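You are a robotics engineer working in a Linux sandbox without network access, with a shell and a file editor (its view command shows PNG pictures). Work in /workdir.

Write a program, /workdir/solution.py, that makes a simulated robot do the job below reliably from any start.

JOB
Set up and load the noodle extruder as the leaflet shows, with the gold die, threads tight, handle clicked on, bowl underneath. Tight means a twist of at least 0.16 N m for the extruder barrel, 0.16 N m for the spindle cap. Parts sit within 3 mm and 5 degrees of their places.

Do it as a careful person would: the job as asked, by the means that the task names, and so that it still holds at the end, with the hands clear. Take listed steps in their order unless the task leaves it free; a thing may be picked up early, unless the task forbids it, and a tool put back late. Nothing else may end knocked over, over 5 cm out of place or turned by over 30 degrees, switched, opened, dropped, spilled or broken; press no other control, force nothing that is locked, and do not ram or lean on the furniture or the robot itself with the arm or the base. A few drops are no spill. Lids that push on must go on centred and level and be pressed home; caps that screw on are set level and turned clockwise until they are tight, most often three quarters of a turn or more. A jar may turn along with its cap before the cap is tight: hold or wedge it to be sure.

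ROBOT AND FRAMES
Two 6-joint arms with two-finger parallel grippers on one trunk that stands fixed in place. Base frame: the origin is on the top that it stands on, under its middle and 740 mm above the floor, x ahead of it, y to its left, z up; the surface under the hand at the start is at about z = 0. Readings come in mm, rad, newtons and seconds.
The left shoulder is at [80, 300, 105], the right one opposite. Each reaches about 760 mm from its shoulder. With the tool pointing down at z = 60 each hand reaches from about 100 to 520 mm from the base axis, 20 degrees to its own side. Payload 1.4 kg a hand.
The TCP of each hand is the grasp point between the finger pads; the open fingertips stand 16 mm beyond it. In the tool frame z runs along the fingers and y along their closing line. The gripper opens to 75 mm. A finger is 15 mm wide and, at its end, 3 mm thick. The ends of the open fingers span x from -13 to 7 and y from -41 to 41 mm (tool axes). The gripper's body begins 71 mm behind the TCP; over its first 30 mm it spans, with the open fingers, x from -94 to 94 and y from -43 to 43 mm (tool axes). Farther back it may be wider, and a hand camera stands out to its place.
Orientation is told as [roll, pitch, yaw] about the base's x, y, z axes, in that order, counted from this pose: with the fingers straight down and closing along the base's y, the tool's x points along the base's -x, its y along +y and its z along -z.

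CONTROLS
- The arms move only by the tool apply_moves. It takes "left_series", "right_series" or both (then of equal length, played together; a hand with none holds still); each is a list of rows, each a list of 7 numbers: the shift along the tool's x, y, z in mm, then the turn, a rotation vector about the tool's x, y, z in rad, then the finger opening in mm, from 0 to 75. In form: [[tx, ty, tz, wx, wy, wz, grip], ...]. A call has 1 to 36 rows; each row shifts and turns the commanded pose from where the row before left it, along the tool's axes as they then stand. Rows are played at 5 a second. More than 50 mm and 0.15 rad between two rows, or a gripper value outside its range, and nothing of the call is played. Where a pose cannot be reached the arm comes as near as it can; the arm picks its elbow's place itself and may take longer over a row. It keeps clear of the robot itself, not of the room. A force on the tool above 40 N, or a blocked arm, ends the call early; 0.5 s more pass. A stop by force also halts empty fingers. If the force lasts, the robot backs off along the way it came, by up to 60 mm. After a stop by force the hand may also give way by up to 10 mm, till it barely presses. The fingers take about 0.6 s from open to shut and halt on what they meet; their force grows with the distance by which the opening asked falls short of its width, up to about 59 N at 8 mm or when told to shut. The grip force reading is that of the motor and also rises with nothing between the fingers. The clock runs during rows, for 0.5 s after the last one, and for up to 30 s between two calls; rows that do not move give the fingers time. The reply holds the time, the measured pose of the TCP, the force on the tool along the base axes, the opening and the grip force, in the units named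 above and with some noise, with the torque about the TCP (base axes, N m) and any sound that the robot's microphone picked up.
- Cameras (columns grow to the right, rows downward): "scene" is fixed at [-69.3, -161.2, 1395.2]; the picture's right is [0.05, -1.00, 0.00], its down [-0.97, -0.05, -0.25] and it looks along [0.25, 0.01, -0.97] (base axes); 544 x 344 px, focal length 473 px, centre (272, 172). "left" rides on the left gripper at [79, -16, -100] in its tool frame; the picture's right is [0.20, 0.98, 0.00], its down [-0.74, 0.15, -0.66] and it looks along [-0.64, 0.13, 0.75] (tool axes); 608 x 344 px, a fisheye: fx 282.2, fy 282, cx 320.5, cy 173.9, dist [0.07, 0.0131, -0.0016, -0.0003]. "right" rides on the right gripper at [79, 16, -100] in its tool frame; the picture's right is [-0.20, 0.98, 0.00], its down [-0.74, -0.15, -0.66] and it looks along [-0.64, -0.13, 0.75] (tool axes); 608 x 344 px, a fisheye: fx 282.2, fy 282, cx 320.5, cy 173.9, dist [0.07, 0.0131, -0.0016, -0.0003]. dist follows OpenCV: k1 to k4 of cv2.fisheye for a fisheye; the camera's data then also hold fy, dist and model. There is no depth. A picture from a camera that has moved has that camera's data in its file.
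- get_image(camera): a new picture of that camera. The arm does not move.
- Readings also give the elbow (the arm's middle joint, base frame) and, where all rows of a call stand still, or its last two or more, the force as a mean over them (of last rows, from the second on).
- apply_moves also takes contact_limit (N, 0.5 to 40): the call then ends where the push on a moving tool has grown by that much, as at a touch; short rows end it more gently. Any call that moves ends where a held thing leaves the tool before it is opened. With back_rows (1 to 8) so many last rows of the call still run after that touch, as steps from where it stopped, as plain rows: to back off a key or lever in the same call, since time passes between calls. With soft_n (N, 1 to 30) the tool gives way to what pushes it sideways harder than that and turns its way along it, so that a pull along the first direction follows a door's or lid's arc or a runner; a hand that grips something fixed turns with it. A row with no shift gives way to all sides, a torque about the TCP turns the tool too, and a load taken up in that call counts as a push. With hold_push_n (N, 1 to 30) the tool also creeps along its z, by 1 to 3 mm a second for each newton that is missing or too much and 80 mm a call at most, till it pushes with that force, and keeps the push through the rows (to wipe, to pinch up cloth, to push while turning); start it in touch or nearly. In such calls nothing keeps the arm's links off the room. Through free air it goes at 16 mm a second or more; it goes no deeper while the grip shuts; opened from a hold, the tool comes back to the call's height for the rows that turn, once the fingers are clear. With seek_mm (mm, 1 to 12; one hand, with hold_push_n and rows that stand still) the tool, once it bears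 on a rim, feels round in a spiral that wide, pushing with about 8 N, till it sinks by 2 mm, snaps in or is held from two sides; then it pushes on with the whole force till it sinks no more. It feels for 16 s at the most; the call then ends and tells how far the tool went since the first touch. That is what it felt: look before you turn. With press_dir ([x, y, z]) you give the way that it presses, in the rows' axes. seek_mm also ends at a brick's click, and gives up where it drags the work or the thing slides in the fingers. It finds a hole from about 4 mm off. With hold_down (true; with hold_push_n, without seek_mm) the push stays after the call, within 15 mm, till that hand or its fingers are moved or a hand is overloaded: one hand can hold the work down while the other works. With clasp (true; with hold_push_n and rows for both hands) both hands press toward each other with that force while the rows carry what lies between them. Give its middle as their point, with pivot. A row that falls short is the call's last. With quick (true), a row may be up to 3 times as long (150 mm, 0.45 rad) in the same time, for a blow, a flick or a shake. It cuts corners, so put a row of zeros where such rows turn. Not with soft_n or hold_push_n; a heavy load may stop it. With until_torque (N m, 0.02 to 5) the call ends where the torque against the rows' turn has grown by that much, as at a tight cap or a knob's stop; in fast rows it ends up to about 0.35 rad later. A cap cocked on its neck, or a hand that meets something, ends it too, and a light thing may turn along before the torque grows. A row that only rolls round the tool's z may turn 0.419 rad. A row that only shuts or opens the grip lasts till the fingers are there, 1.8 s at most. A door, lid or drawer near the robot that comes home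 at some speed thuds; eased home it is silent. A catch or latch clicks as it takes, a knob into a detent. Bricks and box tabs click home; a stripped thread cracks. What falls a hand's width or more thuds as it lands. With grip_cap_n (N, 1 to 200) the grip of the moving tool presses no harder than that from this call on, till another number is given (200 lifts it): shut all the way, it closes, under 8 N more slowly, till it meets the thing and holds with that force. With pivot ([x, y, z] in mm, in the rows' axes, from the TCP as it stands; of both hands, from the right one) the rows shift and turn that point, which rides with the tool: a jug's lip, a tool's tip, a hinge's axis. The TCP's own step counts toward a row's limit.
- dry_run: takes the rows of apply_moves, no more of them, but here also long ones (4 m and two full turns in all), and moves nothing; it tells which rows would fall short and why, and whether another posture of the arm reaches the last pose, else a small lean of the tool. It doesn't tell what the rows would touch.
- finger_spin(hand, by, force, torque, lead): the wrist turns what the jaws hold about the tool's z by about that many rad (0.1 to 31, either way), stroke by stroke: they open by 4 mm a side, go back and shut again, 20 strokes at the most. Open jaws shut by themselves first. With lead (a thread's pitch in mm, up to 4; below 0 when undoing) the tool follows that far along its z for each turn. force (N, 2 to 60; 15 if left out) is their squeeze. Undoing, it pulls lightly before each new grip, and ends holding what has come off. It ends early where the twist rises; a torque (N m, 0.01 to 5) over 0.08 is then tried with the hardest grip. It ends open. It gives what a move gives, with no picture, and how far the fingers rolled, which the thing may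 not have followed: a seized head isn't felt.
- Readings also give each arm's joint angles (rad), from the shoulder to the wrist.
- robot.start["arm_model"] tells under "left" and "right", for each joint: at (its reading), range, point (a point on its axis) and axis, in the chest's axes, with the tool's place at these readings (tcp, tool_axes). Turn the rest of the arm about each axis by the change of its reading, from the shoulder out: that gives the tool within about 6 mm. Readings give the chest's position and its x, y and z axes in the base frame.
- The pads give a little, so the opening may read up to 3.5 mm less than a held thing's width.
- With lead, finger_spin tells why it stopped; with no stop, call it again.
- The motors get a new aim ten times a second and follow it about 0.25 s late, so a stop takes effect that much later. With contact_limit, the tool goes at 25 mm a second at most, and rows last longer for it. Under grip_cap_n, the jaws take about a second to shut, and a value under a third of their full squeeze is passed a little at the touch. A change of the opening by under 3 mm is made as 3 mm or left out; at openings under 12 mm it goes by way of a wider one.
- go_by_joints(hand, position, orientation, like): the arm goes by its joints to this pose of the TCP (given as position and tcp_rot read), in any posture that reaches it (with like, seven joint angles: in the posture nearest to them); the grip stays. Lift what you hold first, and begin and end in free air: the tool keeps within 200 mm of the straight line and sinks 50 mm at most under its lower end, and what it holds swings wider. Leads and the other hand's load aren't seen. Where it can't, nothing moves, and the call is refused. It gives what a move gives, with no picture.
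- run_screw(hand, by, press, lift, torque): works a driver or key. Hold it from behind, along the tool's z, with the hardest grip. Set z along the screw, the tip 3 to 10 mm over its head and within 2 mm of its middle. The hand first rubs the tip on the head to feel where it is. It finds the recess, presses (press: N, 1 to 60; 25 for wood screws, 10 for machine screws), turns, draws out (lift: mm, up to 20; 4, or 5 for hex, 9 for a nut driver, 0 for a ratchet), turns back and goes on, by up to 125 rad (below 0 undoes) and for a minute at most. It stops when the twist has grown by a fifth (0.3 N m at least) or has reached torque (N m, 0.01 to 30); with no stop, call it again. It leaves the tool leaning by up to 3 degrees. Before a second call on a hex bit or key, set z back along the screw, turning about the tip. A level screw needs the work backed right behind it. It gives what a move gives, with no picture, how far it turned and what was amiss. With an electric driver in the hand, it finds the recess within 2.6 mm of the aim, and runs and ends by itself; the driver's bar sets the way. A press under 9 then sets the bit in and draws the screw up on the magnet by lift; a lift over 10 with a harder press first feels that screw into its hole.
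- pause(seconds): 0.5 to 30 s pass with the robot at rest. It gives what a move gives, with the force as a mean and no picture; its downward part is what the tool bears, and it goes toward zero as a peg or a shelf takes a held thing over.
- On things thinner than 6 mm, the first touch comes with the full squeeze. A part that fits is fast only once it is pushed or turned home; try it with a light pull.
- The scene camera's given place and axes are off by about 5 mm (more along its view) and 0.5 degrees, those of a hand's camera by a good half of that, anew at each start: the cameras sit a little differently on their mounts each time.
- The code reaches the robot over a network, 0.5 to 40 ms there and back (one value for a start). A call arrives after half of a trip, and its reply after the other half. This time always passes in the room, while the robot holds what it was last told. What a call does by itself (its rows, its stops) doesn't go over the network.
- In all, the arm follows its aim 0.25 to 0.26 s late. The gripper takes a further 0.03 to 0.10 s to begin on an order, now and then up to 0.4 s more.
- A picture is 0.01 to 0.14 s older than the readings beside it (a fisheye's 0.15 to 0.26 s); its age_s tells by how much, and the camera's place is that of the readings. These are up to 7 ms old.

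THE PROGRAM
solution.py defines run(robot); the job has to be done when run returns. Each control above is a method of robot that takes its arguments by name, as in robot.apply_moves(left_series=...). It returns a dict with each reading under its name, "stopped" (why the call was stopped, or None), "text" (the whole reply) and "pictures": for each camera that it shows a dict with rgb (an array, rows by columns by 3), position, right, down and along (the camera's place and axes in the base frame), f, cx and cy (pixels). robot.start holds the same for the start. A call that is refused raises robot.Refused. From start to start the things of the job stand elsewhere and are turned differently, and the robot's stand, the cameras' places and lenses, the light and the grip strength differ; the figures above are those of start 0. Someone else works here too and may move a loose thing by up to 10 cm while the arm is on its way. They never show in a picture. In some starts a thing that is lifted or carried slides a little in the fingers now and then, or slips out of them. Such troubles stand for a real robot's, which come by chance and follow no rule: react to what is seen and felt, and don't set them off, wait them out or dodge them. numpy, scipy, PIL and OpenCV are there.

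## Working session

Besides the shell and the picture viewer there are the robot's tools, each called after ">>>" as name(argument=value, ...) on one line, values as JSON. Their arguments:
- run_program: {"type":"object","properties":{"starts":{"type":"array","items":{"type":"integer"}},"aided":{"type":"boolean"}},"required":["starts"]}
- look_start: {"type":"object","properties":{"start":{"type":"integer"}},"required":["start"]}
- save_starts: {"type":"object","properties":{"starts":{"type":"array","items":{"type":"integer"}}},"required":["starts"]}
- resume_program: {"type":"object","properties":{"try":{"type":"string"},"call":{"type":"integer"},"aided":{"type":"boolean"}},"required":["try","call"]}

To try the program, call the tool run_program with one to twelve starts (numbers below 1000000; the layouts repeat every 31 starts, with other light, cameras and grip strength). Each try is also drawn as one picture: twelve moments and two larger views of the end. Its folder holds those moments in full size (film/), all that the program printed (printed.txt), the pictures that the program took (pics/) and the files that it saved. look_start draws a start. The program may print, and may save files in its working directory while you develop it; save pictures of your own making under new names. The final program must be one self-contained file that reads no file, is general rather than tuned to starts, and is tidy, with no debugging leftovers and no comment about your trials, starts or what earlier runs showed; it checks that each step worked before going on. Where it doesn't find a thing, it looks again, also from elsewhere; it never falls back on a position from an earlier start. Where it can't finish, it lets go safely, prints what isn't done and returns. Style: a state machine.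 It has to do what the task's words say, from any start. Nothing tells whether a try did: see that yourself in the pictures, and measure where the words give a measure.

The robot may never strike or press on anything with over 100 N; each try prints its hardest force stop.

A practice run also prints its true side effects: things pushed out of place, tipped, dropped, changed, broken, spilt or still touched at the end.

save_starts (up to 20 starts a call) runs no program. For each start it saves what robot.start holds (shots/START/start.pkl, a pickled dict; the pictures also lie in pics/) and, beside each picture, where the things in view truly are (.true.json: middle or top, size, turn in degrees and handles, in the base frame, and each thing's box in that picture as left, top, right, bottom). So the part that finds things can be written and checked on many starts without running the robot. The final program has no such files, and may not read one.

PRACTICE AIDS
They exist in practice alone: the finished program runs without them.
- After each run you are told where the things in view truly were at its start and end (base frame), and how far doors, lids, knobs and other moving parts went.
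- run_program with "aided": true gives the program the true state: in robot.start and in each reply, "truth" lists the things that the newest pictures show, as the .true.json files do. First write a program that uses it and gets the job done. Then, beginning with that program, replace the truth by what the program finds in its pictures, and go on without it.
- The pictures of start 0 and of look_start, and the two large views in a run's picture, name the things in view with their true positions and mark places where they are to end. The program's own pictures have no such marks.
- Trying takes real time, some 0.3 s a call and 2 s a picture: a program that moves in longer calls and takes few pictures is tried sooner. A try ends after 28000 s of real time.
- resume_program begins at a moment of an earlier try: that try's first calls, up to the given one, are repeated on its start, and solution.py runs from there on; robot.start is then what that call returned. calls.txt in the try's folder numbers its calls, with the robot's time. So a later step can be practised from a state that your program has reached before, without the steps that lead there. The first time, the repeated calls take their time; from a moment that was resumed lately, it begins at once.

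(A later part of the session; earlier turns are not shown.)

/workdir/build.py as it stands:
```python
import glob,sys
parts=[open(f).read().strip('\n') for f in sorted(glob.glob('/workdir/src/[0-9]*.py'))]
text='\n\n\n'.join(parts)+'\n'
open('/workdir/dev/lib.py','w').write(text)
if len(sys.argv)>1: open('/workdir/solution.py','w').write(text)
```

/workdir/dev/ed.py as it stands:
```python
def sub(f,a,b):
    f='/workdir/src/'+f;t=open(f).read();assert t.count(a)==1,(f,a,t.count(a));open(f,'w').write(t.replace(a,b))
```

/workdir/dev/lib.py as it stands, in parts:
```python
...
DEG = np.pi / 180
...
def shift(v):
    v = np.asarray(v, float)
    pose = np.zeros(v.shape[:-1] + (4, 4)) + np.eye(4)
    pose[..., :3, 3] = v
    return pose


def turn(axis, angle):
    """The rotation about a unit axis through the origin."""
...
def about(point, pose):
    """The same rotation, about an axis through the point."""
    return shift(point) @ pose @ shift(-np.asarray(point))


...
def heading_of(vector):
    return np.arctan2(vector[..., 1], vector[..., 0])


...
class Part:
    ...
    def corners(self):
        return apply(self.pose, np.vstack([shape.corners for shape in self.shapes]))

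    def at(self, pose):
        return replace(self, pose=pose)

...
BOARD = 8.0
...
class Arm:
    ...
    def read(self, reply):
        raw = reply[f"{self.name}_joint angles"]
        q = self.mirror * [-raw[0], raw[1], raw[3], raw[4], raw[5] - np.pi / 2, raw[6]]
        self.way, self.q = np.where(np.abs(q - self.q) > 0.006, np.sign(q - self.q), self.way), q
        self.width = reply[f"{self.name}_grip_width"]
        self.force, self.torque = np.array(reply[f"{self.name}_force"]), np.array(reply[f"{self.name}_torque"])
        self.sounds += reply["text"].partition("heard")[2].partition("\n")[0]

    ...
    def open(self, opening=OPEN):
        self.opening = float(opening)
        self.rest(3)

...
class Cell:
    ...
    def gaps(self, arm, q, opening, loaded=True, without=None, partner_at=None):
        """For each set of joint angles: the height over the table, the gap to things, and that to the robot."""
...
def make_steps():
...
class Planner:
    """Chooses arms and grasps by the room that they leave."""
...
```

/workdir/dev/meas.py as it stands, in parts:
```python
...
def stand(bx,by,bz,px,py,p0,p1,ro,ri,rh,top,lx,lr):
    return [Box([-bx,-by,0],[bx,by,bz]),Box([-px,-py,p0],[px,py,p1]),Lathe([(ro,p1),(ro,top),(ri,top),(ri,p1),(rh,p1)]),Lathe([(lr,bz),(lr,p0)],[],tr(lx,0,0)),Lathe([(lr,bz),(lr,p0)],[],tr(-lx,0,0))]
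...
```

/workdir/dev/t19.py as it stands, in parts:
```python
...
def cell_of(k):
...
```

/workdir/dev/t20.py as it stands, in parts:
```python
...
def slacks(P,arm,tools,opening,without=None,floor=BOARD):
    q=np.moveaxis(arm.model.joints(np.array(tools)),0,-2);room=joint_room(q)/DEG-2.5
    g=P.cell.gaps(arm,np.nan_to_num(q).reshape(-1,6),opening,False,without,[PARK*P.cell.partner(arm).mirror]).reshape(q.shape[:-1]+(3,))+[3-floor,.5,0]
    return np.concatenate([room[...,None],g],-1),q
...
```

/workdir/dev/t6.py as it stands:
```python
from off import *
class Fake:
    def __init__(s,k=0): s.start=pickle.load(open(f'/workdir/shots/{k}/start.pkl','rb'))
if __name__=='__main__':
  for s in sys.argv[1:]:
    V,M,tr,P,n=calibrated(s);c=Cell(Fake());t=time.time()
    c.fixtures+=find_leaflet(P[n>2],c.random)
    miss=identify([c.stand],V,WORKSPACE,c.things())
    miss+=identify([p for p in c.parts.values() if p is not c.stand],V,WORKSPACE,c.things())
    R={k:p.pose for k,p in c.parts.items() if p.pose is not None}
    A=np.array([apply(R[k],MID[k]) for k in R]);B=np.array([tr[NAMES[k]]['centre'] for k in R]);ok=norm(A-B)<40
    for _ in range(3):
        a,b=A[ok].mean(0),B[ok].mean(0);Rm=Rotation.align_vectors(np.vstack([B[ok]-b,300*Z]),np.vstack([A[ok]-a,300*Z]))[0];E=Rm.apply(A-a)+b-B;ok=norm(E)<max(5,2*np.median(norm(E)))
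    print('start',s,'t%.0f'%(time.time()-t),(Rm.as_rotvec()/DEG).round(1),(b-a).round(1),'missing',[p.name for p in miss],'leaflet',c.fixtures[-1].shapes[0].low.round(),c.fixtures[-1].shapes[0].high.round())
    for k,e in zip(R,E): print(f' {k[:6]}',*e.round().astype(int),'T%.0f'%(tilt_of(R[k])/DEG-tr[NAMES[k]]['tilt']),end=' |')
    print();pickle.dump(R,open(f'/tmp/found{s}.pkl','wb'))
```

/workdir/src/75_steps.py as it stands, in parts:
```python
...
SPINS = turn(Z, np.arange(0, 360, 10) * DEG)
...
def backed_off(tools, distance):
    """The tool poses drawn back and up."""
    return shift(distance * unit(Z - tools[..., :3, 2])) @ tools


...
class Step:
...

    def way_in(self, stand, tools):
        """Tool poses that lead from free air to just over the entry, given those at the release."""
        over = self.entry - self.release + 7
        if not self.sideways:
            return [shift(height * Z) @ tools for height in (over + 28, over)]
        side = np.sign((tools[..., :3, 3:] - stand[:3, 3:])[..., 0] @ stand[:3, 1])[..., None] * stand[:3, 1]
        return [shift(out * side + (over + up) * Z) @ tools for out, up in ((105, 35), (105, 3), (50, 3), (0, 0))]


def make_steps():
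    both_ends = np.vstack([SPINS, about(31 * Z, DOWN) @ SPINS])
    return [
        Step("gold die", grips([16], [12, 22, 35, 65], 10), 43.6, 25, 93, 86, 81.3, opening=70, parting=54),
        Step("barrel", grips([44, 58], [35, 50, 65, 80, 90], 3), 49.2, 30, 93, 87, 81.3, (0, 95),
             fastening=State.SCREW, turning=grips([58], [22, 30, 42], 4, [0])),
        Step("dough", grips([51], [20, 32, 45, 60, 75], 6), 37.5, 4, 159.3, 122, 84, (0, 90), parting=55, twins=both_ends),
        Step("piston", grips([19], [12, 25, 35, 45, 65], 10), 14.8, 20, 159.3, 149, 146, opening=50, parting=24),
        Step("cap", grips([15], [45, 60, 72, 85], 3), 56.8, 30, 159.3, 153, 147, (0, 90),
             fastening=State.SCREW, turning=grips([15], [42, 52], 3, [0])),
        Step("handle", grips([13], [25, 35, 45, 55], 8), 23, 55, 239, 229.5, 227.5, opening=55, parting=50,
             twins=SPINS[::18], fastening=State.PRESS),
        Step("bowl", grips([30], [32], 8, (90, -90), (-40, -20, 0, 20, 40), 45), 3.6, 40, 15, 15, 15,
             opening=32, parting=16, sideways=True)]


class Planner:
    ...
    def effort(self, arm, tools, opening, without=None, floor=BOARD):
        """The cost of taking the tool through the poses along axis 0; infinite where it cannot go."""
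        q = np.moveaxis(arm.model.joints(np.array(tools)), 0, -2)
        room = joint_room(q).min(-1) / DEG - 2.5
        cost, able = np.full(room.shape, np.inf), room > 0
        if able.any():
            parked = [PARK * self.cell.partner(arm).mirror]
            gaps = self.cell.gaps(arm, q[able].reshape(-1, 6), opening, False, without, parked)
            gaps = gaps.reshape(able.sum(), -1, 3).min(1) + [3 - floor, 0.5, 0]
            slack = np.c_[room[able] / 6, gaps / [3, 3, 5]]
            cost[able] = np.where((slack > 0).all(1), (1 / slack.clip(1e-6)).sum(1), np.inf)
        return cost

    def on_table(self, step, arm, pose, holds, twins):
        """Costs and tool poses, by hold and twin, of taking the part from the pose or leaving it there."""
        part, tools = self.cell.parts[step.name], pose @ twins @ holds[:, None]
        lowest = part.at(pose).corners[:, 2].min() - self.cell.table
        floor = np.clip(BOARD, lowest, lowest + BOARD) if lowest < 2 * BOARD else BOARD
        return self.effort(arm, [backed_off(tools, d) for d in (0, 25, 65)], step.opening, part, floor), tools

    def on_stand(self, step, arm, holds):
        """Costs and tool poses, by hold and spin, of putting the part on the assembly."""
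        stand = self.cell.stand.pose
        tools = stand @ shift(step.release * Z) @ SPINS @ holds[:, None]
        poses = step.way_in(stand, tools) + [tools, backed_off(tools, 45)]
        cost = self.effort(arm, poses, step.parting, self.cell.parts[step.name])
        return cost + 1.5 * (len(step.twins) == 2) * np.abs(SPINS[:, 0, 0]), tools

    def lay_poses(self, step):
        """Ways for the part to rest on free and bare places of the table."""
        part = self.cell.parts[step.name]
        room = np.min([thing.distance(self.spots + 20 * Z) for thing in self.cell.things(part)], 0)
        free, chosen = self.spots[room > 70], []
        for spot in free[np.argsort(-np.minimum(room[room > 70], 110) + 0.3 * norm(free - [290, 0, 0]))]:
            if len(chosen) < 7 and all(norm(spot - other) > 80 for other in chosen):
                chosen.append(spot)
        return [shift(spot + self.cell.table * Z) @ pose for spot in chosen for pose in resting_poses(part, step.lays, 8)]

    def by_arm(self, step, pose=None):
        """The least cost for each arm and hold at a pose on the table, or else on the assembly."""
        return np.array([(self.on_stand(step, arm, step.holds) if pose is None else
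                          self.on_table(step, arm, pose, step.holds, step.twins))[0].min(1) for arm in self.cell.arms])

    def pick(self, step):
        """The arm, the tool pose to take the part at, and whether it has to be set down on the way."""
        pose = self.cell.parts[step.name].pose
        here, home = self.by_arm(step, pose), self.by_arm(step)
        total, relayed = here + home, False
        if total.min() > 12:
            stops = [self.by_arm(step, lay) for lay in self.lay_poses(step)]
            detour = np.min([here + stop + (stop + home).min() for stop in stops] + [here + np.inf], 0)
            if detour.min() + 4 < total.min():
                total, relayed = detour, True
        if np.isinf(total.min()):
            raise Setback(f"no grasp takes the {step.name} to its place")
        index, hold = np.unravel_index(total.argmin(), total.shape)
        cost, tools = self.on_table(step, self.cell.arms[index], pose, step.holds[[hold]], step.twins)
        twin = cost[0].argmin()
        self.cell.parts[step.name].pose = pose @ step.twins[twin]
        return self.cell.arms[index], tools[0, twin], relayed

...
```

```bash
cd /workdir/dev; python3 t20.py 0 bowl+ 1 4 9 12 16 17 18 19 20 25 29 30 0; for s in 1 2; do python3 t20.py $s barrel 6 13 15 27 | grep left; done;  for s in 1 2; do python3 t20.py $s cap 4 7 12 19; done
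```

```text
1 left stand [281. 152.] part [ 269. -240.   32.] [0. 0. 1.] 7.5 best (np.int64(2), np.int64(11)) -4.8 [11.2 28.4 -4.8  6.6] [0 4 4 1] [-90.  -3. 120.  74.  30.  23.]
1 right stand [281. 152.] part [ 269. -240.   32.] [0. 0. 1.] 7.5 best (np.int64(6), np.int64(12)) -5.3 [56.  27.5 -5.3 -3.2] [0 4 3 1] [ 89.  12. 105.  27. -15.  41.]
4 left stand [261. -61.] part [ 295. -447.   32.] [0. 0. 1.] 7.5 best (np.int64(5), np.int64(29)) -5.7 [ 25.1  27.4  -5.7 170.7] [0 4 4 0] [-32.  45.  56.  60. -47. -22.]
4 right stand [261. -61.] part [ 295. -447.   32.] [0. 0. 1.] 7.5 best (np.int64(0), np.int64(26)) -0.7 [ 10.5  27.4  -0.7 124.4] [0 4 3 5] [17. 37. 69. 75. 50. 48.]
9 left stand [263.   1.] part [ 295. -397.   32.] [0. 0. 1.] 7.5 best (np.int64(5), np.int64(28)) -0.7 [ 11.9  27.4  -0.7 156.5] [0 4 3 5] [-25.  44.  57.  74. -50. -40.]
9 right stand [263.   1.] part [ 295. -397.   32.] [0. 0. 1.] 7.5 best (np.int64(0), np.int64(26)) -0.7 [  8.3  27.4  -0.7 149.4] [0 4 3 0] [26. 47. 52. 77. 50. 42.]
12 left stand [257.  29.] part [ 305. -381.   32.] [0. 0. 1.] 7.5 best (np.int64(5), np.int64(28)) -0.7 [  2.7  27.4  -0.7 146. ] [0 4 3 0] [-24.  47.  52.  83. -50. -50.]
12 right stand [257.  29.] part [ 305. -381.   32.] [0. 0. 1.] 7.5 best (np.int64(0), np.int64(27)) -0.4 [ -0.4  27.4   2.8 126.1] [0 4 3 0] [29. 55. 38. 86. 50. 45.]
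16 left stand [305. 184.] part [ 312. -197.   32.] [0. 0. 1.] 7.5 best (np.int64(3), np.int64(9)) -0.9 [ 6.9 27.8  1.3 -0.9] [0 4 4 1] [-84.   0. 123.  79.  31.  10.]
16 right stand [305. 184.] part [ 312. -197.   32.] [0. 0. 1.] 7.5 best (np.int64(5), np.int64(9)) -0.2 [57.6 27.4  2.8 -0.2] [0 4 3 0] [ 88.  16. 105.  11. -20.  27.]
17 left stand [295. 205.] part [ 314. -198.   32.] [0. 0. 1.] 7.5 best (np.int64(0), np.int64(16)) -6.2 [13.8 27.4 -6.2 18. ] [0 4 3 0] [-87. -13. 131.  72.  49.  59.]
17 right stand [295. 205.] part [ 314. -198.   32.] [0. 0. 1.] 7.5 best (np.int64(5), np.int64(11)) -5.7 [60.3 27.4 -5.7  0.2] [0 4 4 0] [ 85.  16. 107.   7.  -6.  39.]
18 left stand [274.  20.] part [ 245. -397.   32.] [0. 0. 1.] 7.5 best (np.int64(0), np.int64(7)) -5.7 [17.3 27.4 -5.7  0.2] [1 4 4 1] [-88. -31. 155.   6.  11. -35.]
18 right stand [274.  20.] part [ 245. -397.   32.] [0. 0. 1.] 7.5 best (np.int64(5), np.int64(11)) -5.7 [19.  27.4 -5.7 -0.1] [1 4 4 1] [ 83. -27. 153.   3.  -1.  43.]
19 left stand [319. 212.] part [ 387. -219.   28.] [ 0.09 -0.15  0.98] 1.0 best (np.int64(0), np.int64(15)) -6.1 [24.3 27.4 -6.1 -2.6] [0 4 3 0] [-82. -20. 136.  61.  50.  42.]
19 right stand [319. 212.] part [ 387. -219.   28.] [ 0.09 -0.15  0.98] 1.0 best (np.int64(5), np.int64(10)) -1.4 [62.  27.4 -0.7 -1.4] [0 4 3 0] [ 83.  18. 103.   8.  -9.  37.]
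20 left stand [281. 171.] part [ 365. -255.   28.] [-0.18  0.06  0.98] 0.6 best (np.int64(2), np.int64(11)) -4.8 [10.9 28.4 -4.8 -3.2] [0 4 4 2] [-89.  -8. 124.  75.  30.  23.]
20 right stand [281. 171.] part [ 365. -255.   28.] [-0.18  0.06  0.98] 0.6 best (np.int64(6), np.int64(12)) -5.5 [55.9 27.5 -5.3 -5.5] [0 4 3 1] [ 89.  16.  99.  28. -15.  41.]
25 left stand [280.  71.] part [ 298. -332.   32.] [0. 0. 1.] 7.5 best (np.int64(1), np.int64(7)) -0.6 [24.1 27.5 -0.6  0.1] [4 4 3 1] [-61. -25. 148.  18.   5. -54.]
25 right stand [280.  71.] part [ 298. -332.   32.] [0. 0. 1.] 7.5 best (np.int64(5), np.int64(10)) -1.6 [32.8 27.4 -0.7 -1.6] [1 4 3 1] [ 89.  -7. 140.  -2. -15.  31.]
29 left stand [270. 209.] part [ 295. -197.   32.] [0. 0. 1.] 7.5 best (np.int64(3), np.int64(9)) -0.1 [-0.1 27.8  1.3 16.2] [0 4 4 2] [-84.   9. 115.  86.  24.  25.]
29 right stand [270. 209.] part [ 295. -197.   32.] [0. 0. 1.] 7.5 best (np.int64(6), np.int64(11)) -0.6 [55.  27.5 -0.6  3.4] [3 4 3 1] [75. 26. 95. 21. -1. 60.]
30 left stand [230. -49.] part [ 330. -445.   29.] [ 0.21 -0.    0.98] 1.3 best (np.int64(5), np.int64(28)) -0.7 [ 20.6  27.4  -0.7 165.7] [0 4 3 5] [-33.  42.  61.  65. -49. -31.]
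30 right stand [230. -49.] part [ 330. -445.   29.] [ 0.21 -0.    0.98] 1.3 best (np.int64(0), np.int64(27)) -0.5 [ -0.5  27.4   2.8 134.4] [0 4 3 3] [23. 42. 61. 86. 49. 59.]
0 left stand [305. -34.] part [ 381. -479.   28.] [-0.16  0.1   0.98] 0.6 best (np.int64(0), np.int64(9)) 2.8 [31.1 27.4  2.8 10.4] [1 4 3 1] [-88. -10. 141.   1.  22. -24.]
0 right stand [305. -34.] part [ 381. -479.   28.] [-0.16  0.1   0.98] 0.6 best (np.int64(5), np.int64(8)) 4.9 [25.4 27.4  4.9 13.6] [2 4 3 1] [ 76. -18. 147.   4. -22.  24.]
6 left stand [283.  47.] part [417. 211.  28.] [ 0.95 -0.3  -0.09] -0.3 best (np.int64(8), np.int64(2)) -4.0 [-1.5 -3.  -4.  82.8] [2 0 0 2] [-24.  40.  59.  87.  20.   6.]
13 left stand [299. -92.] part [385. 110.  33.] [ 0.03 -0.98 -0.21] 0.4 best (np.int64(8), np.int64(1)) 7.1 [  9.3   7.1   7.2 135.4] [2 0 1 2] [-44.  30.  74.  76.  16. -45.]
15 left stand [267.   3.] part [433. 386.  28.] [-0.82  0.56 -0.09] -0.3 best (np.int64(5), np.int64(0)) 9.3 [ 35.4   9.3  19.4 182.2] [2 0 0 2] [ 21.  10. 101.  50. -25. -52.]
27 left stand [266. 109.] part [149. 401.  28.] [ 0.97 -0.22 -0.09] -0.3 best (np.int64(8), np.int64(0)) 8.5 [10.4  9.6 26.2  8.5] [2 0 0 1] [ 29. -20. 128.  75.   4. -42.]
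6 left stand [283.  47.] part [417. 211.  28.] [ 0.83  0.55 -0.09] -0.3 best (np.int64(8), np.int64(34)) -3.0 [ 23.6  -3.    0.7 161.8] [2 0 0 2] [  1.  20.  90.  62. -20.  35.]
13 left stand [299. -92.] part [385. 110.  33.] [-0.9  -0.38 -0.21] 0.4 best (np.int64(9), np.int64(0)) 13.4 [ 18.3  13.4  16.3 198.3] [2 0 0 2] [-31.  20.  85.  67.  10.  53.]
15 left stand [267.   3.] part [433. 386.  28.] [-0.4  -0.91 -0.09] -0.3 best (np.int64(7), np.int64(0)) 9.2 [ 21.    9.2  11.8 201.5] [2 0 0 2] [11. 20. 86. 65. 12. 54.]
27 left stand [266. 109.] part [149. 401.  28.] [-0.42  0.9  -0.09] -0.3 best (np.int64(18), np.int64(0)) 8.4 [11.2  8.4 66.6 14.6] [2 0 0 1] [ 72. -19. 128.  74.  -4.  42.]
4 left stand [261. -61.] part [218.  85.  32.] [ 0.45 -0.82 -0.36] 0.1 best (np.int64(6), np.int64(4)) -13.4 [-13.4 -11.7 -12.2  51.3] [2 0 1 2] [-75.  39.  78.  99.  33.  19.]
4 right stand [261. -61.] part [218.  85.  32.] [ 0.45 -0.82 -0.36] 0.1 best (np.int64(5), np.int64(4)) -6.8 [31.9 -6.8 -4.3 66. ] [1 0 2 2] [ 73.  -1. 141. -16.  -2.  46.]
7 left stand [324.  10.] part [440. 390.  33.] [ 0.23 -0.9  -0.37] 0.4 best (np.int64(5), np.int64(1)) 8.5 [  8.5   8.5  17.5 192.1] [2 0 0 2] [ -2.  22.  87.  72.  41. 107.]
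7 right stand [324.  10.] part [440. 390.  33.] [ 0.23 -0.9  -0.37] 0.4 best (np.int64(0), np.int64(0)) -59.8 [-59.8 165.6 209.1 189.6] [0 0 0 0] [nan nan nan nan nan nan]
12 left stand [257.  29.] part [450. 296.  33.] [ 0.01 -0.93 -0.37] 0.4 best (np.int64(6), np.int64(1)) 8.3 [ 19.1   8.3  21.4 184.3] [2 0 0 2] [-21.  25.  88.  66.  29. -70.]
12 right stand [257.  29.] part [450. 296.  33.] [ 0.01 -0.93 -0.37] 0.4 best (np.int64(3), np.int64(4)) -16.6 [ 16.9 -16.6 -15.8  -5.5] [0 0 0 2] [61. 65. 48.  1. -7. 38.]
19 left stand [319. 212.] part [488. 524.  33.] [-0.16  0.91 -0.37] 0.4 best (np.int64(7), np.int64(33)) -3.0 [  8.   -2.7  -3.  216.3] [2 0 0 2] [  38.   24.   86.   51.  -36. -107.]
19 right stand [319. 212.] part [488. 524.  33.] [-0.16  0.91 -0.37] 0.4 best (np.int64(0), np.int64(0)) -59.8 [-59.8 165.6 276.2 189.6] [0 0 0 0] [nan nan nan nan nan nan]
4 left stand [261. -61.] part [221.  31.  32.] [ 0.35  0.86 -0.36] 0.1 best (np.int64(4), np.int64(0)) 2.4 [12.   5.7  2.4 99. ] [0 0 0 0] [-33.   5. 136.  29. -39. 103.]
4 right stand [261. -61.] part [221.  31.  32.] [ 0.35  0.86 -0.36] 0.1 best (np.int64(7), np.int64(30)) -32.8 [-32.8 -12.8  -1.2 -19.5] [2 0 0 2] [ 90.  50.  64. 118. -44. 144.]
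7 left stand [324.  10.] part [461. 387.  33.] [-0.44 -0.82 -0.37] 0.4 best (np.int64(5), np.int64(0)) 9.2 [ 41.   14.6   9.2 219. ] [2 0 0 2] [  0.  12. 100.  45.  35.  55.]
7 right stand [324.  10.] part [461. 387.  33.] [-0.44 -0.82 -0.37] 0.4 best (np.int64(0), np.int64(1)) -59.8 [-59.8   5.3  16.3  -0.6] [0 2 2 2] [nan nan nan nan nan nan]
12 left stand [257.  29.] part [467. 242.  33.] [-0.53  0.76 -0.37] 0.4 best (np.int64(5), np.int64(35)) 8.5 [ 53.6   8.5  18.2 185. ] [0 0 0 2] [ -2.  11. 119.  14. -24. -45.]
12 right stand [257.  29.] part [467. 242.  33.] [-0.53  0.76 -0.37] 0.4 best (np.int64(7), np.int64(31)) -10.0 [ 14.6 -10.   -0.1  -9.1] [0 0 0 2] [ 59.  62.  46.  25. -37. -90.]
19 left stand [319. 212.] part [493. 581.  33.] [-0.31 -0.87 -0.37] 0.4 best (np.int64(3), np.int64(4)) -5.1 [ 45.2  -5.1  -2.9 228.2] [2 0 0 2] [ 38.  10. 127. -23.  -5.  39.]
19 right stand [319. 212.] part [493. 581.  33.] [-0.31 -0.87 -0.37] 0.4 best (np.int64(0), np.int64(0)) -59.8 [-59.8 165.6 277.8 189.6] [0 0 0 0] [nan nan nan nan nan nan]
```

```bash
cd /workdir/dev; cat > /tmp/e1.py <<'E'
import sys;sys.path.insert(0,'/workdir/dev')
from ed import sub
sub('75_steps.py','''            gaps = gaps.reshape(able.sum(), -1, 3).min(1) + [3 - floor, 0.5, 0]
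            slack = np.c_[room[able] / 6, gaps / [3, 3, 5]]
            cost[able] = np.where((slack > 0).all(1), (1 / slack.clip(1e-6)).sum(1), np.inf)
''','''            gaps = gaps.reshape(able.sum(), -1, 3).min(1)
            slack = np.c_[room[able] / 6, (gaps + [2 - floor, 2, 0]) / [3, 4, 5]]
            cost[able] = np.where((slack > 0).all(1), (1 / slack.clip(1e-6)).sum(1), np.inf)
            cost[able] += 0.2 * np.maximum(BOARD - gaps[:, 0], 0)
''')
sub('75_steps.py','''        lowest = part.at(pose).corners[:, 2].min() - self.cell.table
        floor = np.clip(BOARD, lowest, lowest + BOARD) if lowest < 2 * BOARD else BOARD
''','''        floor = np.clip(part.at(pose).corners[:, 2].min() - self.cell.table, -3, BOARD + 2)
''')
sub('75_steps.py','''        poses = step.way_in(stand, tools) + [tools, backed_off(tools, 45)]
        cost = self.effort(arm, poses, step.parting, self.cell.parts[step.name])
''','''        part = self.cell.parts[step.name]
        cost = np.maximum(self.effort(arm, step.way_in(stand, tools), step.width, part),
                          self.effort(arm, [tools, backed_off(tools, 45)], step.parting, part))
''')
sub('75_steps.py','((105, 35), (105, 3), (50, 3), (0, 0))','((96, 30), (96, 3), (48, 2), (0, 0))')
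sub('75_steps.py','opening=32, parting=16','opening=32, parting=14')
E
python3 /tmp/e1.py; cd ..; python3 build.py; cd dev;  python3 t19.py 1 $(seq 0 30) 2>&1 | cut -c1-220
```

```text
0 [305. -34.] 2s gold l4 1.8 | barr r18 2.5 sr140 | doug l4 1.2 | pist r4 1.2 | cap r5 3.8 sr135 | hand r2 3.2 | bowl r5 1.2
1 [281. 152.] 2s gold l0 1.9 | barr l5 1.7 sl140 | doug l4 1.2 | pist l6 1.2 | cap l6 2.4 sl125 | hand l4 1.8 | bowl FAIL(0.4,inf)
2 [298.  13.] 2s gold l4 1.8 | barr l5 1.4 sl140 | doug l6 1.3 | pist r6 1.2 | cap l6 1.3 sl135 | hand r2 5.3 | bowl r5 1.6
3 [295.   5.] 2s gold l5 3.5 | barr l18 1.5 sr140 | doug r4 1.3 | pist l6 1.3 | cap l2 1.0 sl135 | hand r2 3.7 | bowl r5 1.7
4 [261. -61.] 5s gold l4 1.7 | barr l0 inf RELAY sr140 | doug r4 1.2 | pist r4 1.4 | cap r5 2.4 sl130 | hand r2 3.3 | bowl r0 2.6
5 [267. 203.] 2s gold l4 1.9 | barr l14 1.3 sl125 | doug l8 2.0 | pist l6 1.3 | cap l4 1.5 sl115 | hand l4 1.5 | bowl r0 1.3
6 [283.  47.] 2s gold l2 2.0 | barr l13 1.1 sl140 | doug r4 1.2 | pist l6 1.1 | cap l6 1.8 sr130 | hand l4 2.0 | bowl r0 1.5
7 [324.  10.] 4s gold l4 1.7 | barr l18 1.7 sl140 | doug r4 1.2 | pist r4 1.3 | cap FAIL(inf,0.4) sr135 | hand r2 5.4 | bowl r5 1.3
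8 [295. 105.] 2s gold l4 1.9 | barr l3 1.5 sl145 | doug l4 1.2 | pist r6 1.2 | cap l3 1.7 sl130 | hand l4 1.9 | bowl r5 2.3
9 [263.   1.] 2s gold l4 1.8 | barr l14 6.0 sr145 | doug r4 1.2 | pist l6 1.2 | cap l6 1.4 sr135 | hand r2 5.1 | bowl r0 2.6
10 [302. 210.] 2s gold l2 1.8 | barr l4 1.5 sl140 | doug l8 1.8 | pist l6 1.3 | cap l3 1.3 sl120 | hand l4 1.8 | bowl r5 1.6
11 [212.  72.] 2s gold l5 2.6 | barr l3 1.1 sl140 | doug l7 2.2 | pist l6 1.2 | cap l6 1.7 sr135 | hand l4 2.9 | bowl r0 2.2
12 [257.  29.] 2s gold l4 1.8 | barr l8 2.0 sl145 | doug r4 1.2 | pist r6 1.4 | cap l4 1.3 sl135 | hand r2 6.0 | bowl r0 2.3
13 [299. -92.] 2s gold r4 1.9 | barr l3 2.6 sr140 | doug r4 1.2 | pist r6 1.3 | cap l6 1.1 sl130 | hand r4 1.8 | bowl r8 1.5
14 [279.  44.] 2s gold l0 2.3 | barr r8 2.1 sl140 | doug r4 1.2 | pist l4 1.2 | cap l5 1.8 sr135 | hand l4 2.5 | bowl r0 3.1
15 [267.   3.] 6s gold l2 1.9 | barr FAIL(inf,0.3) sr140 | doug r4 1.2 | pist r4 1.4 | cap l6 1.5 sr130 | hand r2 4.9 | bowl r5 2.7
16 [305. 184.] 6s gold l2 1.8 | barr FAIL(inf,0.3) sl140 | doug r6 2.0 | pist l6 1.4 | cap l3 1.4 sl125 | hand l4 1.8 | bowl r5 2.1
17 [295. 205.] 2s gold l2 1.9 | barr l16 1.9 sl140 | doug l4 1.3 | pist l6 1.3 | cap l2 1.2 sl120 | hand l4 1.6 | bowl FAIL(0.4,inf)
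18 [274.  20.] 3s gold l4 1.7 | barr l14 1.0 sl140 | doug r4 1.2 | pist r4 1.3 | cap l6 1.8 sl135 | hand r0 inf RELAY | bowl FAIL(0.7,inf)
19 [319. 212.] 2s gold l2 1.8 | barr l15 1.4 sl140 | doug l4 1.2 | pist l6 1.7 | cap l3 2.9 sl125 | hand l4 1.5 | bowl r5 2.3
20 [281. 171.] 2s gold l2 1.9 | barr l16 1.8 sl135 | doug l4 1.3 | pist l6 1.2 | cap l4 1.6 sl120 | hand l4 1.8 | bowl FAIL(0.3,inf)
21 [269. 103.] 2s gold l2 1.9 | barr l18 2.6 sl140 | doug r4 1.1 | pist l6 1.2 | cap l2 1.1 sr130 | hand l4 2.2 | bowl r0 inf RELAY
22 [ 298. -115.] 2s gold l4 2.3 | barr l3 1.3 sr140 | doug r4 1.3 | pist r6 1.3 | cap l3 1.4 sr130 | hand r4 2.0 | bowl r8 1.7
23 [282. 208.] 2s gold l4 2.0 | barr l5 2.8 sl130 | doug l7 2.5 | pist l4 1.6 | cap l6 2.1 sl120 | hand l4 2.3 | bowl r5 1.2
24 [320. 195.] 2s gold l2 2.0 | barr l6 1.7 sl145 | doug l4 1.2 | pist l4 2.2 | cap l2 1.2 sl125 | hand l4 1.8 | bowl r5 1.3
25 [280.  71.] 2s gold l2 1.8 | barr l18 2.1 sl140 | doug r4 1.3 | pist r4 1.3 | cap l5 2.1 sr130 | hand l4 2.2 | bowl r5 2.6
26 [330. 222.] 2s gold l2 1.9 | barr l16 1.8 sl140 | doug l4 1.3 | pist r8 1.2 | cap l4 1.3 sl130 | hand l4 1.5 | bowl r5 1.5
27 [266. 109.] 2s gold l5 2.1 | barr l14 2.3 sl140 | doug r4 1.2 | pist l6 1.2 | cap l5 1.5 sr130 | hand l4 2.5 | bowl l5 2.1
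28 [329. 105.] 2s gold l2 1.9 | barr l16 1.2 sl140 | doug r7 2.0 | pist r6 1.2 | cap l4 1.4 sl130 | hand l4 1.6 | bowl r5 1.5
29 [270. 209.] 2s gold l2 1.9 | barr l5 2.5 sl130 | doug l4 1.4 | pist l6 1.4 | cap l6 2.7 sl110 | hand l4 2.3 | bowl r5 2.0
30 [230. -49.] 2s gold l2 1.9 | barr l6 1.5 sl140 | doug l4 1.5 | pist r4 1.3 | cap l6 1.3 sl135 | hand r2 3.5 | bowl r0 2.4
```

```bash
cd /workdir/dev; cat > t21.py <<'E'
from t20 import *
for k in (1,17,18,20):
    c,tr=cell_of(k);P=Planner(c)
    for st in make_steps()[:-1]:
        p=c.parts[st.name];c.stand.shapes.append(p.at(shift(st.seat*Z)@turn(Z,np.pi/2)));p.pose=None
    st=make_steps()[-1];p=c.parts['bowl'];S=c.stand.pose;print(k,S[:2,3].round(),round(heading_of(S[:3,0])/DEG))
    for arm in c.arms:
        tools=S@shift(st.release*Z)@SPINS@st.holds[:,None]
        s1,q=slacks(P,arm,st.way_in(S,tools),st.width,p);s2,_=slacks(P,arm,[tools,backed_off(tools,45)],st.parting,p);s=np.concatenate([s1,s2],-2)
        for sp in (8,9,10,26,27,28):
            w=s[:,sp].min((-1,-2));h=w.argmax()
            if w[h]>-25: print('  ',arm.name,sp,h,s[h,sp].min(0).round(1),s[h,sp].argmin(0),(q[h,sp,1]/DEG).round())
E
python3 t21.py 1 x
```

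```text
1 [281. 152.] -90
   left 8 3 [10.4 28.3  7.4 -9.2] [0 4 4 1] [-94.   1. 130.  68.  32.   5.]
   left 9 4 [-5.3 12.  -2.2  8.1] [0 4 4 1] [-85.  26. 112.  85.  27.  18.]
   left 10 4 [-9.2 12.  -8.1 32.7] [5 4 3 1] [-81.  30. 106.  89.  24.  22.]
   left 28 4 [  0.7  12.  -20.4 131. ] [0 4 1 3] [  2.  39.  86.  80. -44. 100.]
   right 8 5 [ 52.8  27.9   8.1 -23. ] [0 4 4 1] [ 93.  21. 105.  13. -33.  11.]
   right 9 5 [ 54.4  27.9   5.3 -13.4] [0 4 4 1] [ 91.  16. 113.   5. -25.  21.]
   right 10 5 [52.8 27.9  0.8 -3.4] [1 4 4 1] [ 88.  12. 120.  -0. -16.  30.]
17 [295. 205.] -90
   left 8 4 [  2.8  12.    2.6 -22.2] [0 4 4 1] [-86.  11. 131.  76.  33.  10.]
   left 9 4 [-0.1 12.  -2.2 -5.7] [0 4 4 0] [-81.  16. 126.  79.  30.  14.]
   left 10 4 [-3.  12.  -8.1  9.5] [0 4 3 0] [-76.  20. 120.  83.  27.  18.]
   left 27 4 [-19.4  12.  -11.  138.7] [0 4 1 0] [  7.  53.  63. 100. -36.  83.]
   left 28 4 [ -8.8  12.   -8.1 142.8] [0 4 3 5] [  9.  45.  76.  89. -41.  91.]
   right 10 5 [ 58.7  27.9   0.8 -13.1] [0 4 4 0] [ 87.  22. 106.   3. -14.  32.]
18 [274.  20.] -86
   left 8 0 [20.2 27.9  0.8 -7.3] [2 4 4 1] [-91. -25. 152.   6.  21. -26.]
   left 9 0 [ 23.6  27.9   5.3 -11. ] [4 4 4 1] [-95. -18. 146.   9.  30. -15.]
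   left 10 2 [ 10.   28.9   3.6 -10.9] [0 4 4 1] [-91.  24.  94.  70.  31.  17.]
   left 27 4 [-10.2  12.   -9.8 180.5] [3 4 1 5] [-17.  41.  81.  70. -48. 117.]
   left 28 5 [ 15.8  27.9 -10.1 151.7] [0 4 1 5] [-22.  41.  70.  64. -50. -41.]
   right 8 5 [ 31.7  27.9   8.1 -13. ] [2 4 4 1] [ 95. -10. 140.   8. -31.  13.]
   right 9 5 [ 26.4  27.9   5.3 -10.6] [1 4 4 1] [ 92. -16. 146.   3. -23.  24.]
   right 10 5 [22.  27.9  0.8 -7.4] [1 4 4 1] [ 87. -22. 150.   2. -12.  34.]
   right 26 0 [  2.5  27.9  -9.5 130.1] [0 4 1 0] [29. 54. 46. 76. 50. 42.]
   right 27 9 [ -8.   12.   -7.9 176.5] [3 4 1 0] [  24.   52.   61.   79.   48. -116.]
20 [281. 171.] -90
   left 8 4 [ -0.3  12.    2.6 -14. ] [0 4 4 1] [-90.  18. 123.  80.  31.  14.]
   left 9 3 [ 7.4 28.3  2.2 -3.2] [0 4 4 1] [-90.   3. 128.  71.  30.  12.]
   left 10 4 [-6.8 12.  -8.1 28.7] [0 4 3 0] [-80.  26. 111.  87.  24.  22.]
   left 26 4 [-23.   12.  -18.5 129.1] [0 4 1 0] [ -0.  55.  58. 103. -35.  80.]
   left 27 4 [-12.6  12.   -2.2 145.2] [0 4 4 5] [  2.  48.  72.  93. -39.  88.]
   left 28 4 [ -2.   12.   -8.1 129.7] [0 4 3 3] [  5.  40.  85.  82. -43.  96.]
   right 8 5 [ 52.9  27.9   8.1 -20.1] [0 4 4 1] [ 92.  25.  99.  15. -33.  11.]
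   right 9 5 [ 54.5  27.9   5.3 -14.1] [0 4 4 1] [ 91.  20. 108.   6. -25.  21.]
   right 10 5 [56.8 27.9  0.8 -1.9] [0 4 4 1] [ 88.  15. 115.   1. -16.  30.]
```

```bash
cd /workdir/dev; cat > /tmp/e1.py <<'E'
import sys;sys.path.insert(0,'/workdir/dev')
from ed import sub
t=open('/workdir/src/75_steps.py').read()
a=t.index('    def way_in');b=t.index('def make_steps')
t=t[:a]+'''    def ways_in(self, stand, tools):
        """Lists of tool poses that lead from free air to just over the entry, given the poses at the release."""
        over = self.entry - self.release + 7
        if not self.sideways:
            return [[shift(height * Z) @ tools for height in (over + 28, over)]]
        side = np.sign((tools[..., :3, 3:] - stand[:3, 3:])[..., 0] @ stand[:3, 1])[..., None] * stand[:3, 1]
        return [[shift(96 * out * side + (over + up) * Z) @ about(stand[:3, 3], turn(Z, out * swing * DEG)) @ tools
                 for out, up in ((1, 30), (1, 3), (0.5, 2), (0, 0))] for swing in (0, -30, 30)]


'''+t[b:]
a=t.index('    def on_stand');b=t.index('    def lay_poses')
t=t[:a]+'''    def on_stand(self, step, arm, holds):
        """Costs by way in, hold and spin, and tool poses by hold and spin, of putting the part on the assembly."""
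        stand, part = self.cell.stand.pose, self.cell.parts[step.name]
        tools = stand @ shift(step.release * Z) @ SPINS @ holds[:, None]
        cost = np.maximum([self.effort(arm, way, step.width, part) for way in step.ways_in(stand, tools)],
                          self.effort(arm, [tools, backed_off(tools, 45)], step.parting, part))
        return cost + 1.5 * (len(step.twins) == 2) * np.abs(SPINS[:, 0, 0]), tools

'''+t[b:]
a=t.index('        return np.array([(self.on_stand');b=t.index('    def pick')
t=t[:a]+'''        return np.array([self.on_stand(step, arm, step.holds)[0].min((0, 2)) if pose is None else
                         self.on_table(step, arm, pose, step.holds, step.twins)[0].min(1) for arm in self.cell.arms])

'''+t[b:]
open('/workdir/src/75_steps.py','w').write(t)
E
python3 /tmp/e1.py; cd ..; python3 build.py; cd dev;  python3 t19.py 1 1 17 18 20 21 14 9 4 2>&1 | cut -c1-220; python3 t20.py 1 barrel 15 16;  python3 t20.py 1 cap 7
```

```text
1 [281. 152.] 2s gold l4 1.8 | barr l6 2.1 sl140 | doug l4 1.2 | pist l6 1.2 | cap l6 2.2 sl125 | hand l4 1.8 | bowl r5 1.5
17 [295. 205.] 2s gold l2 1.9 | barr r5 2.5 sl140 | doug l4 1.3 | pist l6 1.3 | cap l4 1.5 sl120 | hand l4 1.6 | bowl r5 1.4
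18 [274.  20.] 3s gold l2 1.8 | barr l3 1.3 sl140 | doug r4 1.2 | pist r8 1.2 | cap r1 1.7 sl135 | hand r0 inf RELAY | bowl r5 1.7
20 [281. 171.] 2s gold l2 1.9 | barr l4 1.6 sl135 | doug l4 1.3 | pist l4 1.4 | cap l4 1.6 sl120 | hand l4 1.8 | bowl r5 1.6
21 [269. 103.] 2s gold l2 1.9 | barr l6 1.9 sl140 | doug r4 1.1 | pist l6 1.2 | cap l3 1.4 sr130 | hand l4 2.2 | bowl r5 1.5
14 [279.  44.] 2s gold l0 2.3 | barr r8 2.1 sl140 | doug r4 1.2 | pist l4 1.2 | cap l4 1.7 sr135 | hand l4 2.5 | bowl r0 2.2
9 [263.   1.] 6s gold l4 1.8 | barr FAIL(inf,0.3) sr145 | doug r4 1.2 | pist l6 1.2 | cap l6 1.3 sr135 | hand r2 5.1 | bowl r0 1.7
4 [261. -61.] 2s gold l4 1.7 | barr l3 2.1 sr140 | doug r4 1.2 | pist r4 1.4 | cap l6 3.6 sl130 | hand r2 3.3 | bowl r6 1.6
15 left stand [267.   3.] part [433. 386.  28.] [ 0.95 -0.3  -0.09] -0.3 best (np.int64(8), np.int64(3)) -12.7 [ 18.4  -8.3 -12.7 119.4] [2 0 0 2] [ -4.  29.  80.  67.  31. -15.]
15 right stand [267.   3.] part [433. 386.  28.] [ 0.95 -0.3  -0.09] -0.3 best (np.int64(0), np.int64(0)) -59.8 [-59.8 165.9 205.3 189.6] [0 0 0 0] [nan nan nan nan nan nan]
16 left stand [305. 184.] part [349. 556.  35.] [ 0.03 -0.99 -0.12] 5.4 best (np.int64(5), np.int64(0)) 15.9 [ 33.5  15.9  22.4 211.7] [2 0 0 2] [32. 10. 99. 52. 28. 56.]
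16 right stand [305. 184.] part [349. 556.  35.] [ 0.03 -0.99 -0.12] 5.4 best (np.int64(0), np.int64(0)) -59.8 [-59.8 165.6 203.5 189.6] [0 0 0 0] [nan nan nan nan nan nan]
7 left stand [324.  10.] part [433. 387.  33.] [ 0.45 -0.81 -0.37] 0.4 best (np.int64(7), np.int64(2)) 2.3 [  3.6   2.3  24.6 200.8] [2 0 0 2] [  2.  11.  99.  61.  33. 112.]
7 right stand [324.  10.] part [433. 387.  33.] [ 0.45 -0.81 -0.37] 0.4 best (np.int64(0), np.int64(0)) -59.8 [-59.8 165.6 209.1 189.6] [0 0 0 0] [nan nan nan nan nan nan]
```

```bash
cd /workdir; grep -n -i -A22 "def rub\|def raster" dev/*.py | grep -v "^dev/lib" | cut -c1-210 | head -50; head -5 runs/029*/calls.txt; ls runs/029*; tail -2 runs/029*/calls.txt | cut -c1-200
```

```text
==> runs/029_start33/calls.txt <==
1 0.8 s go_by_joints
2 7.3 s apply_moves
3 8.2 s apply_moves
4 8.2 s get_image
5 11.4 s apply_moves

==> runs/029_start38/calls.txt <==
1 0.8 s go_by_joints
2 7.3 s apply_moves
3 8.3 s apply_moves
4 8.3 s get_image
5 11.5 s apply_moves

==> runs/029_start42/calls.txt <==
1 0.7 s go_by_joints
2 7.4 s apply_moves
3 8.3 s apply_moves
4 8.3 s get_image
5 11.5 s apply_moves

==> runs/029_start43/calls.txt <==
1 0.7 s go_by_joints
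2 7.2 s apply_moves
3 8.1 s apply_moves
4 8.2 s get_image
5 11.3 s apply_moves

==> runs/029_start44/calls.txt <==
1 0.7 s go_by_joints
2 7.3 s apply_moves
3 8.2 s apply_moves
4 8.2 s get_image
5 11.4 s apply_moves

==> runs/029_start45/calls.txt <==
1 0.7 s go_by_joints
2 7.2 s apply_moves
3 8.2 s apply_moves
4 8.2 s get_image
5 11.3 s apply_moves
runs/029_start33:
calls.txt
film
film.png
out.txt
pics
printed.txt
solution.py
survey.pkl

runs/029_start38:
calls.txt
film
film.png
out.txt
pics
printed.txt
solution.py
survey.pkl

runs/029_start42:
calls.txt
film
film.png
out.txt
pics
printed.txt
solution.py
survey.pkl

runs/029_start43:
calls.txt
film
film.png
out.txt
pics
printed.txt
solution.py
survey.pkl

runs/029_start44:
calls.txt
film
film.png
out.txt
pics
printed.txt
solution.py
survey.pkl

runs/029_start45:
calls.txt
film
film.png
out.txt
pics
printed.txt
solution.py
survey.pkltail: option used in invalid context -- 2
```

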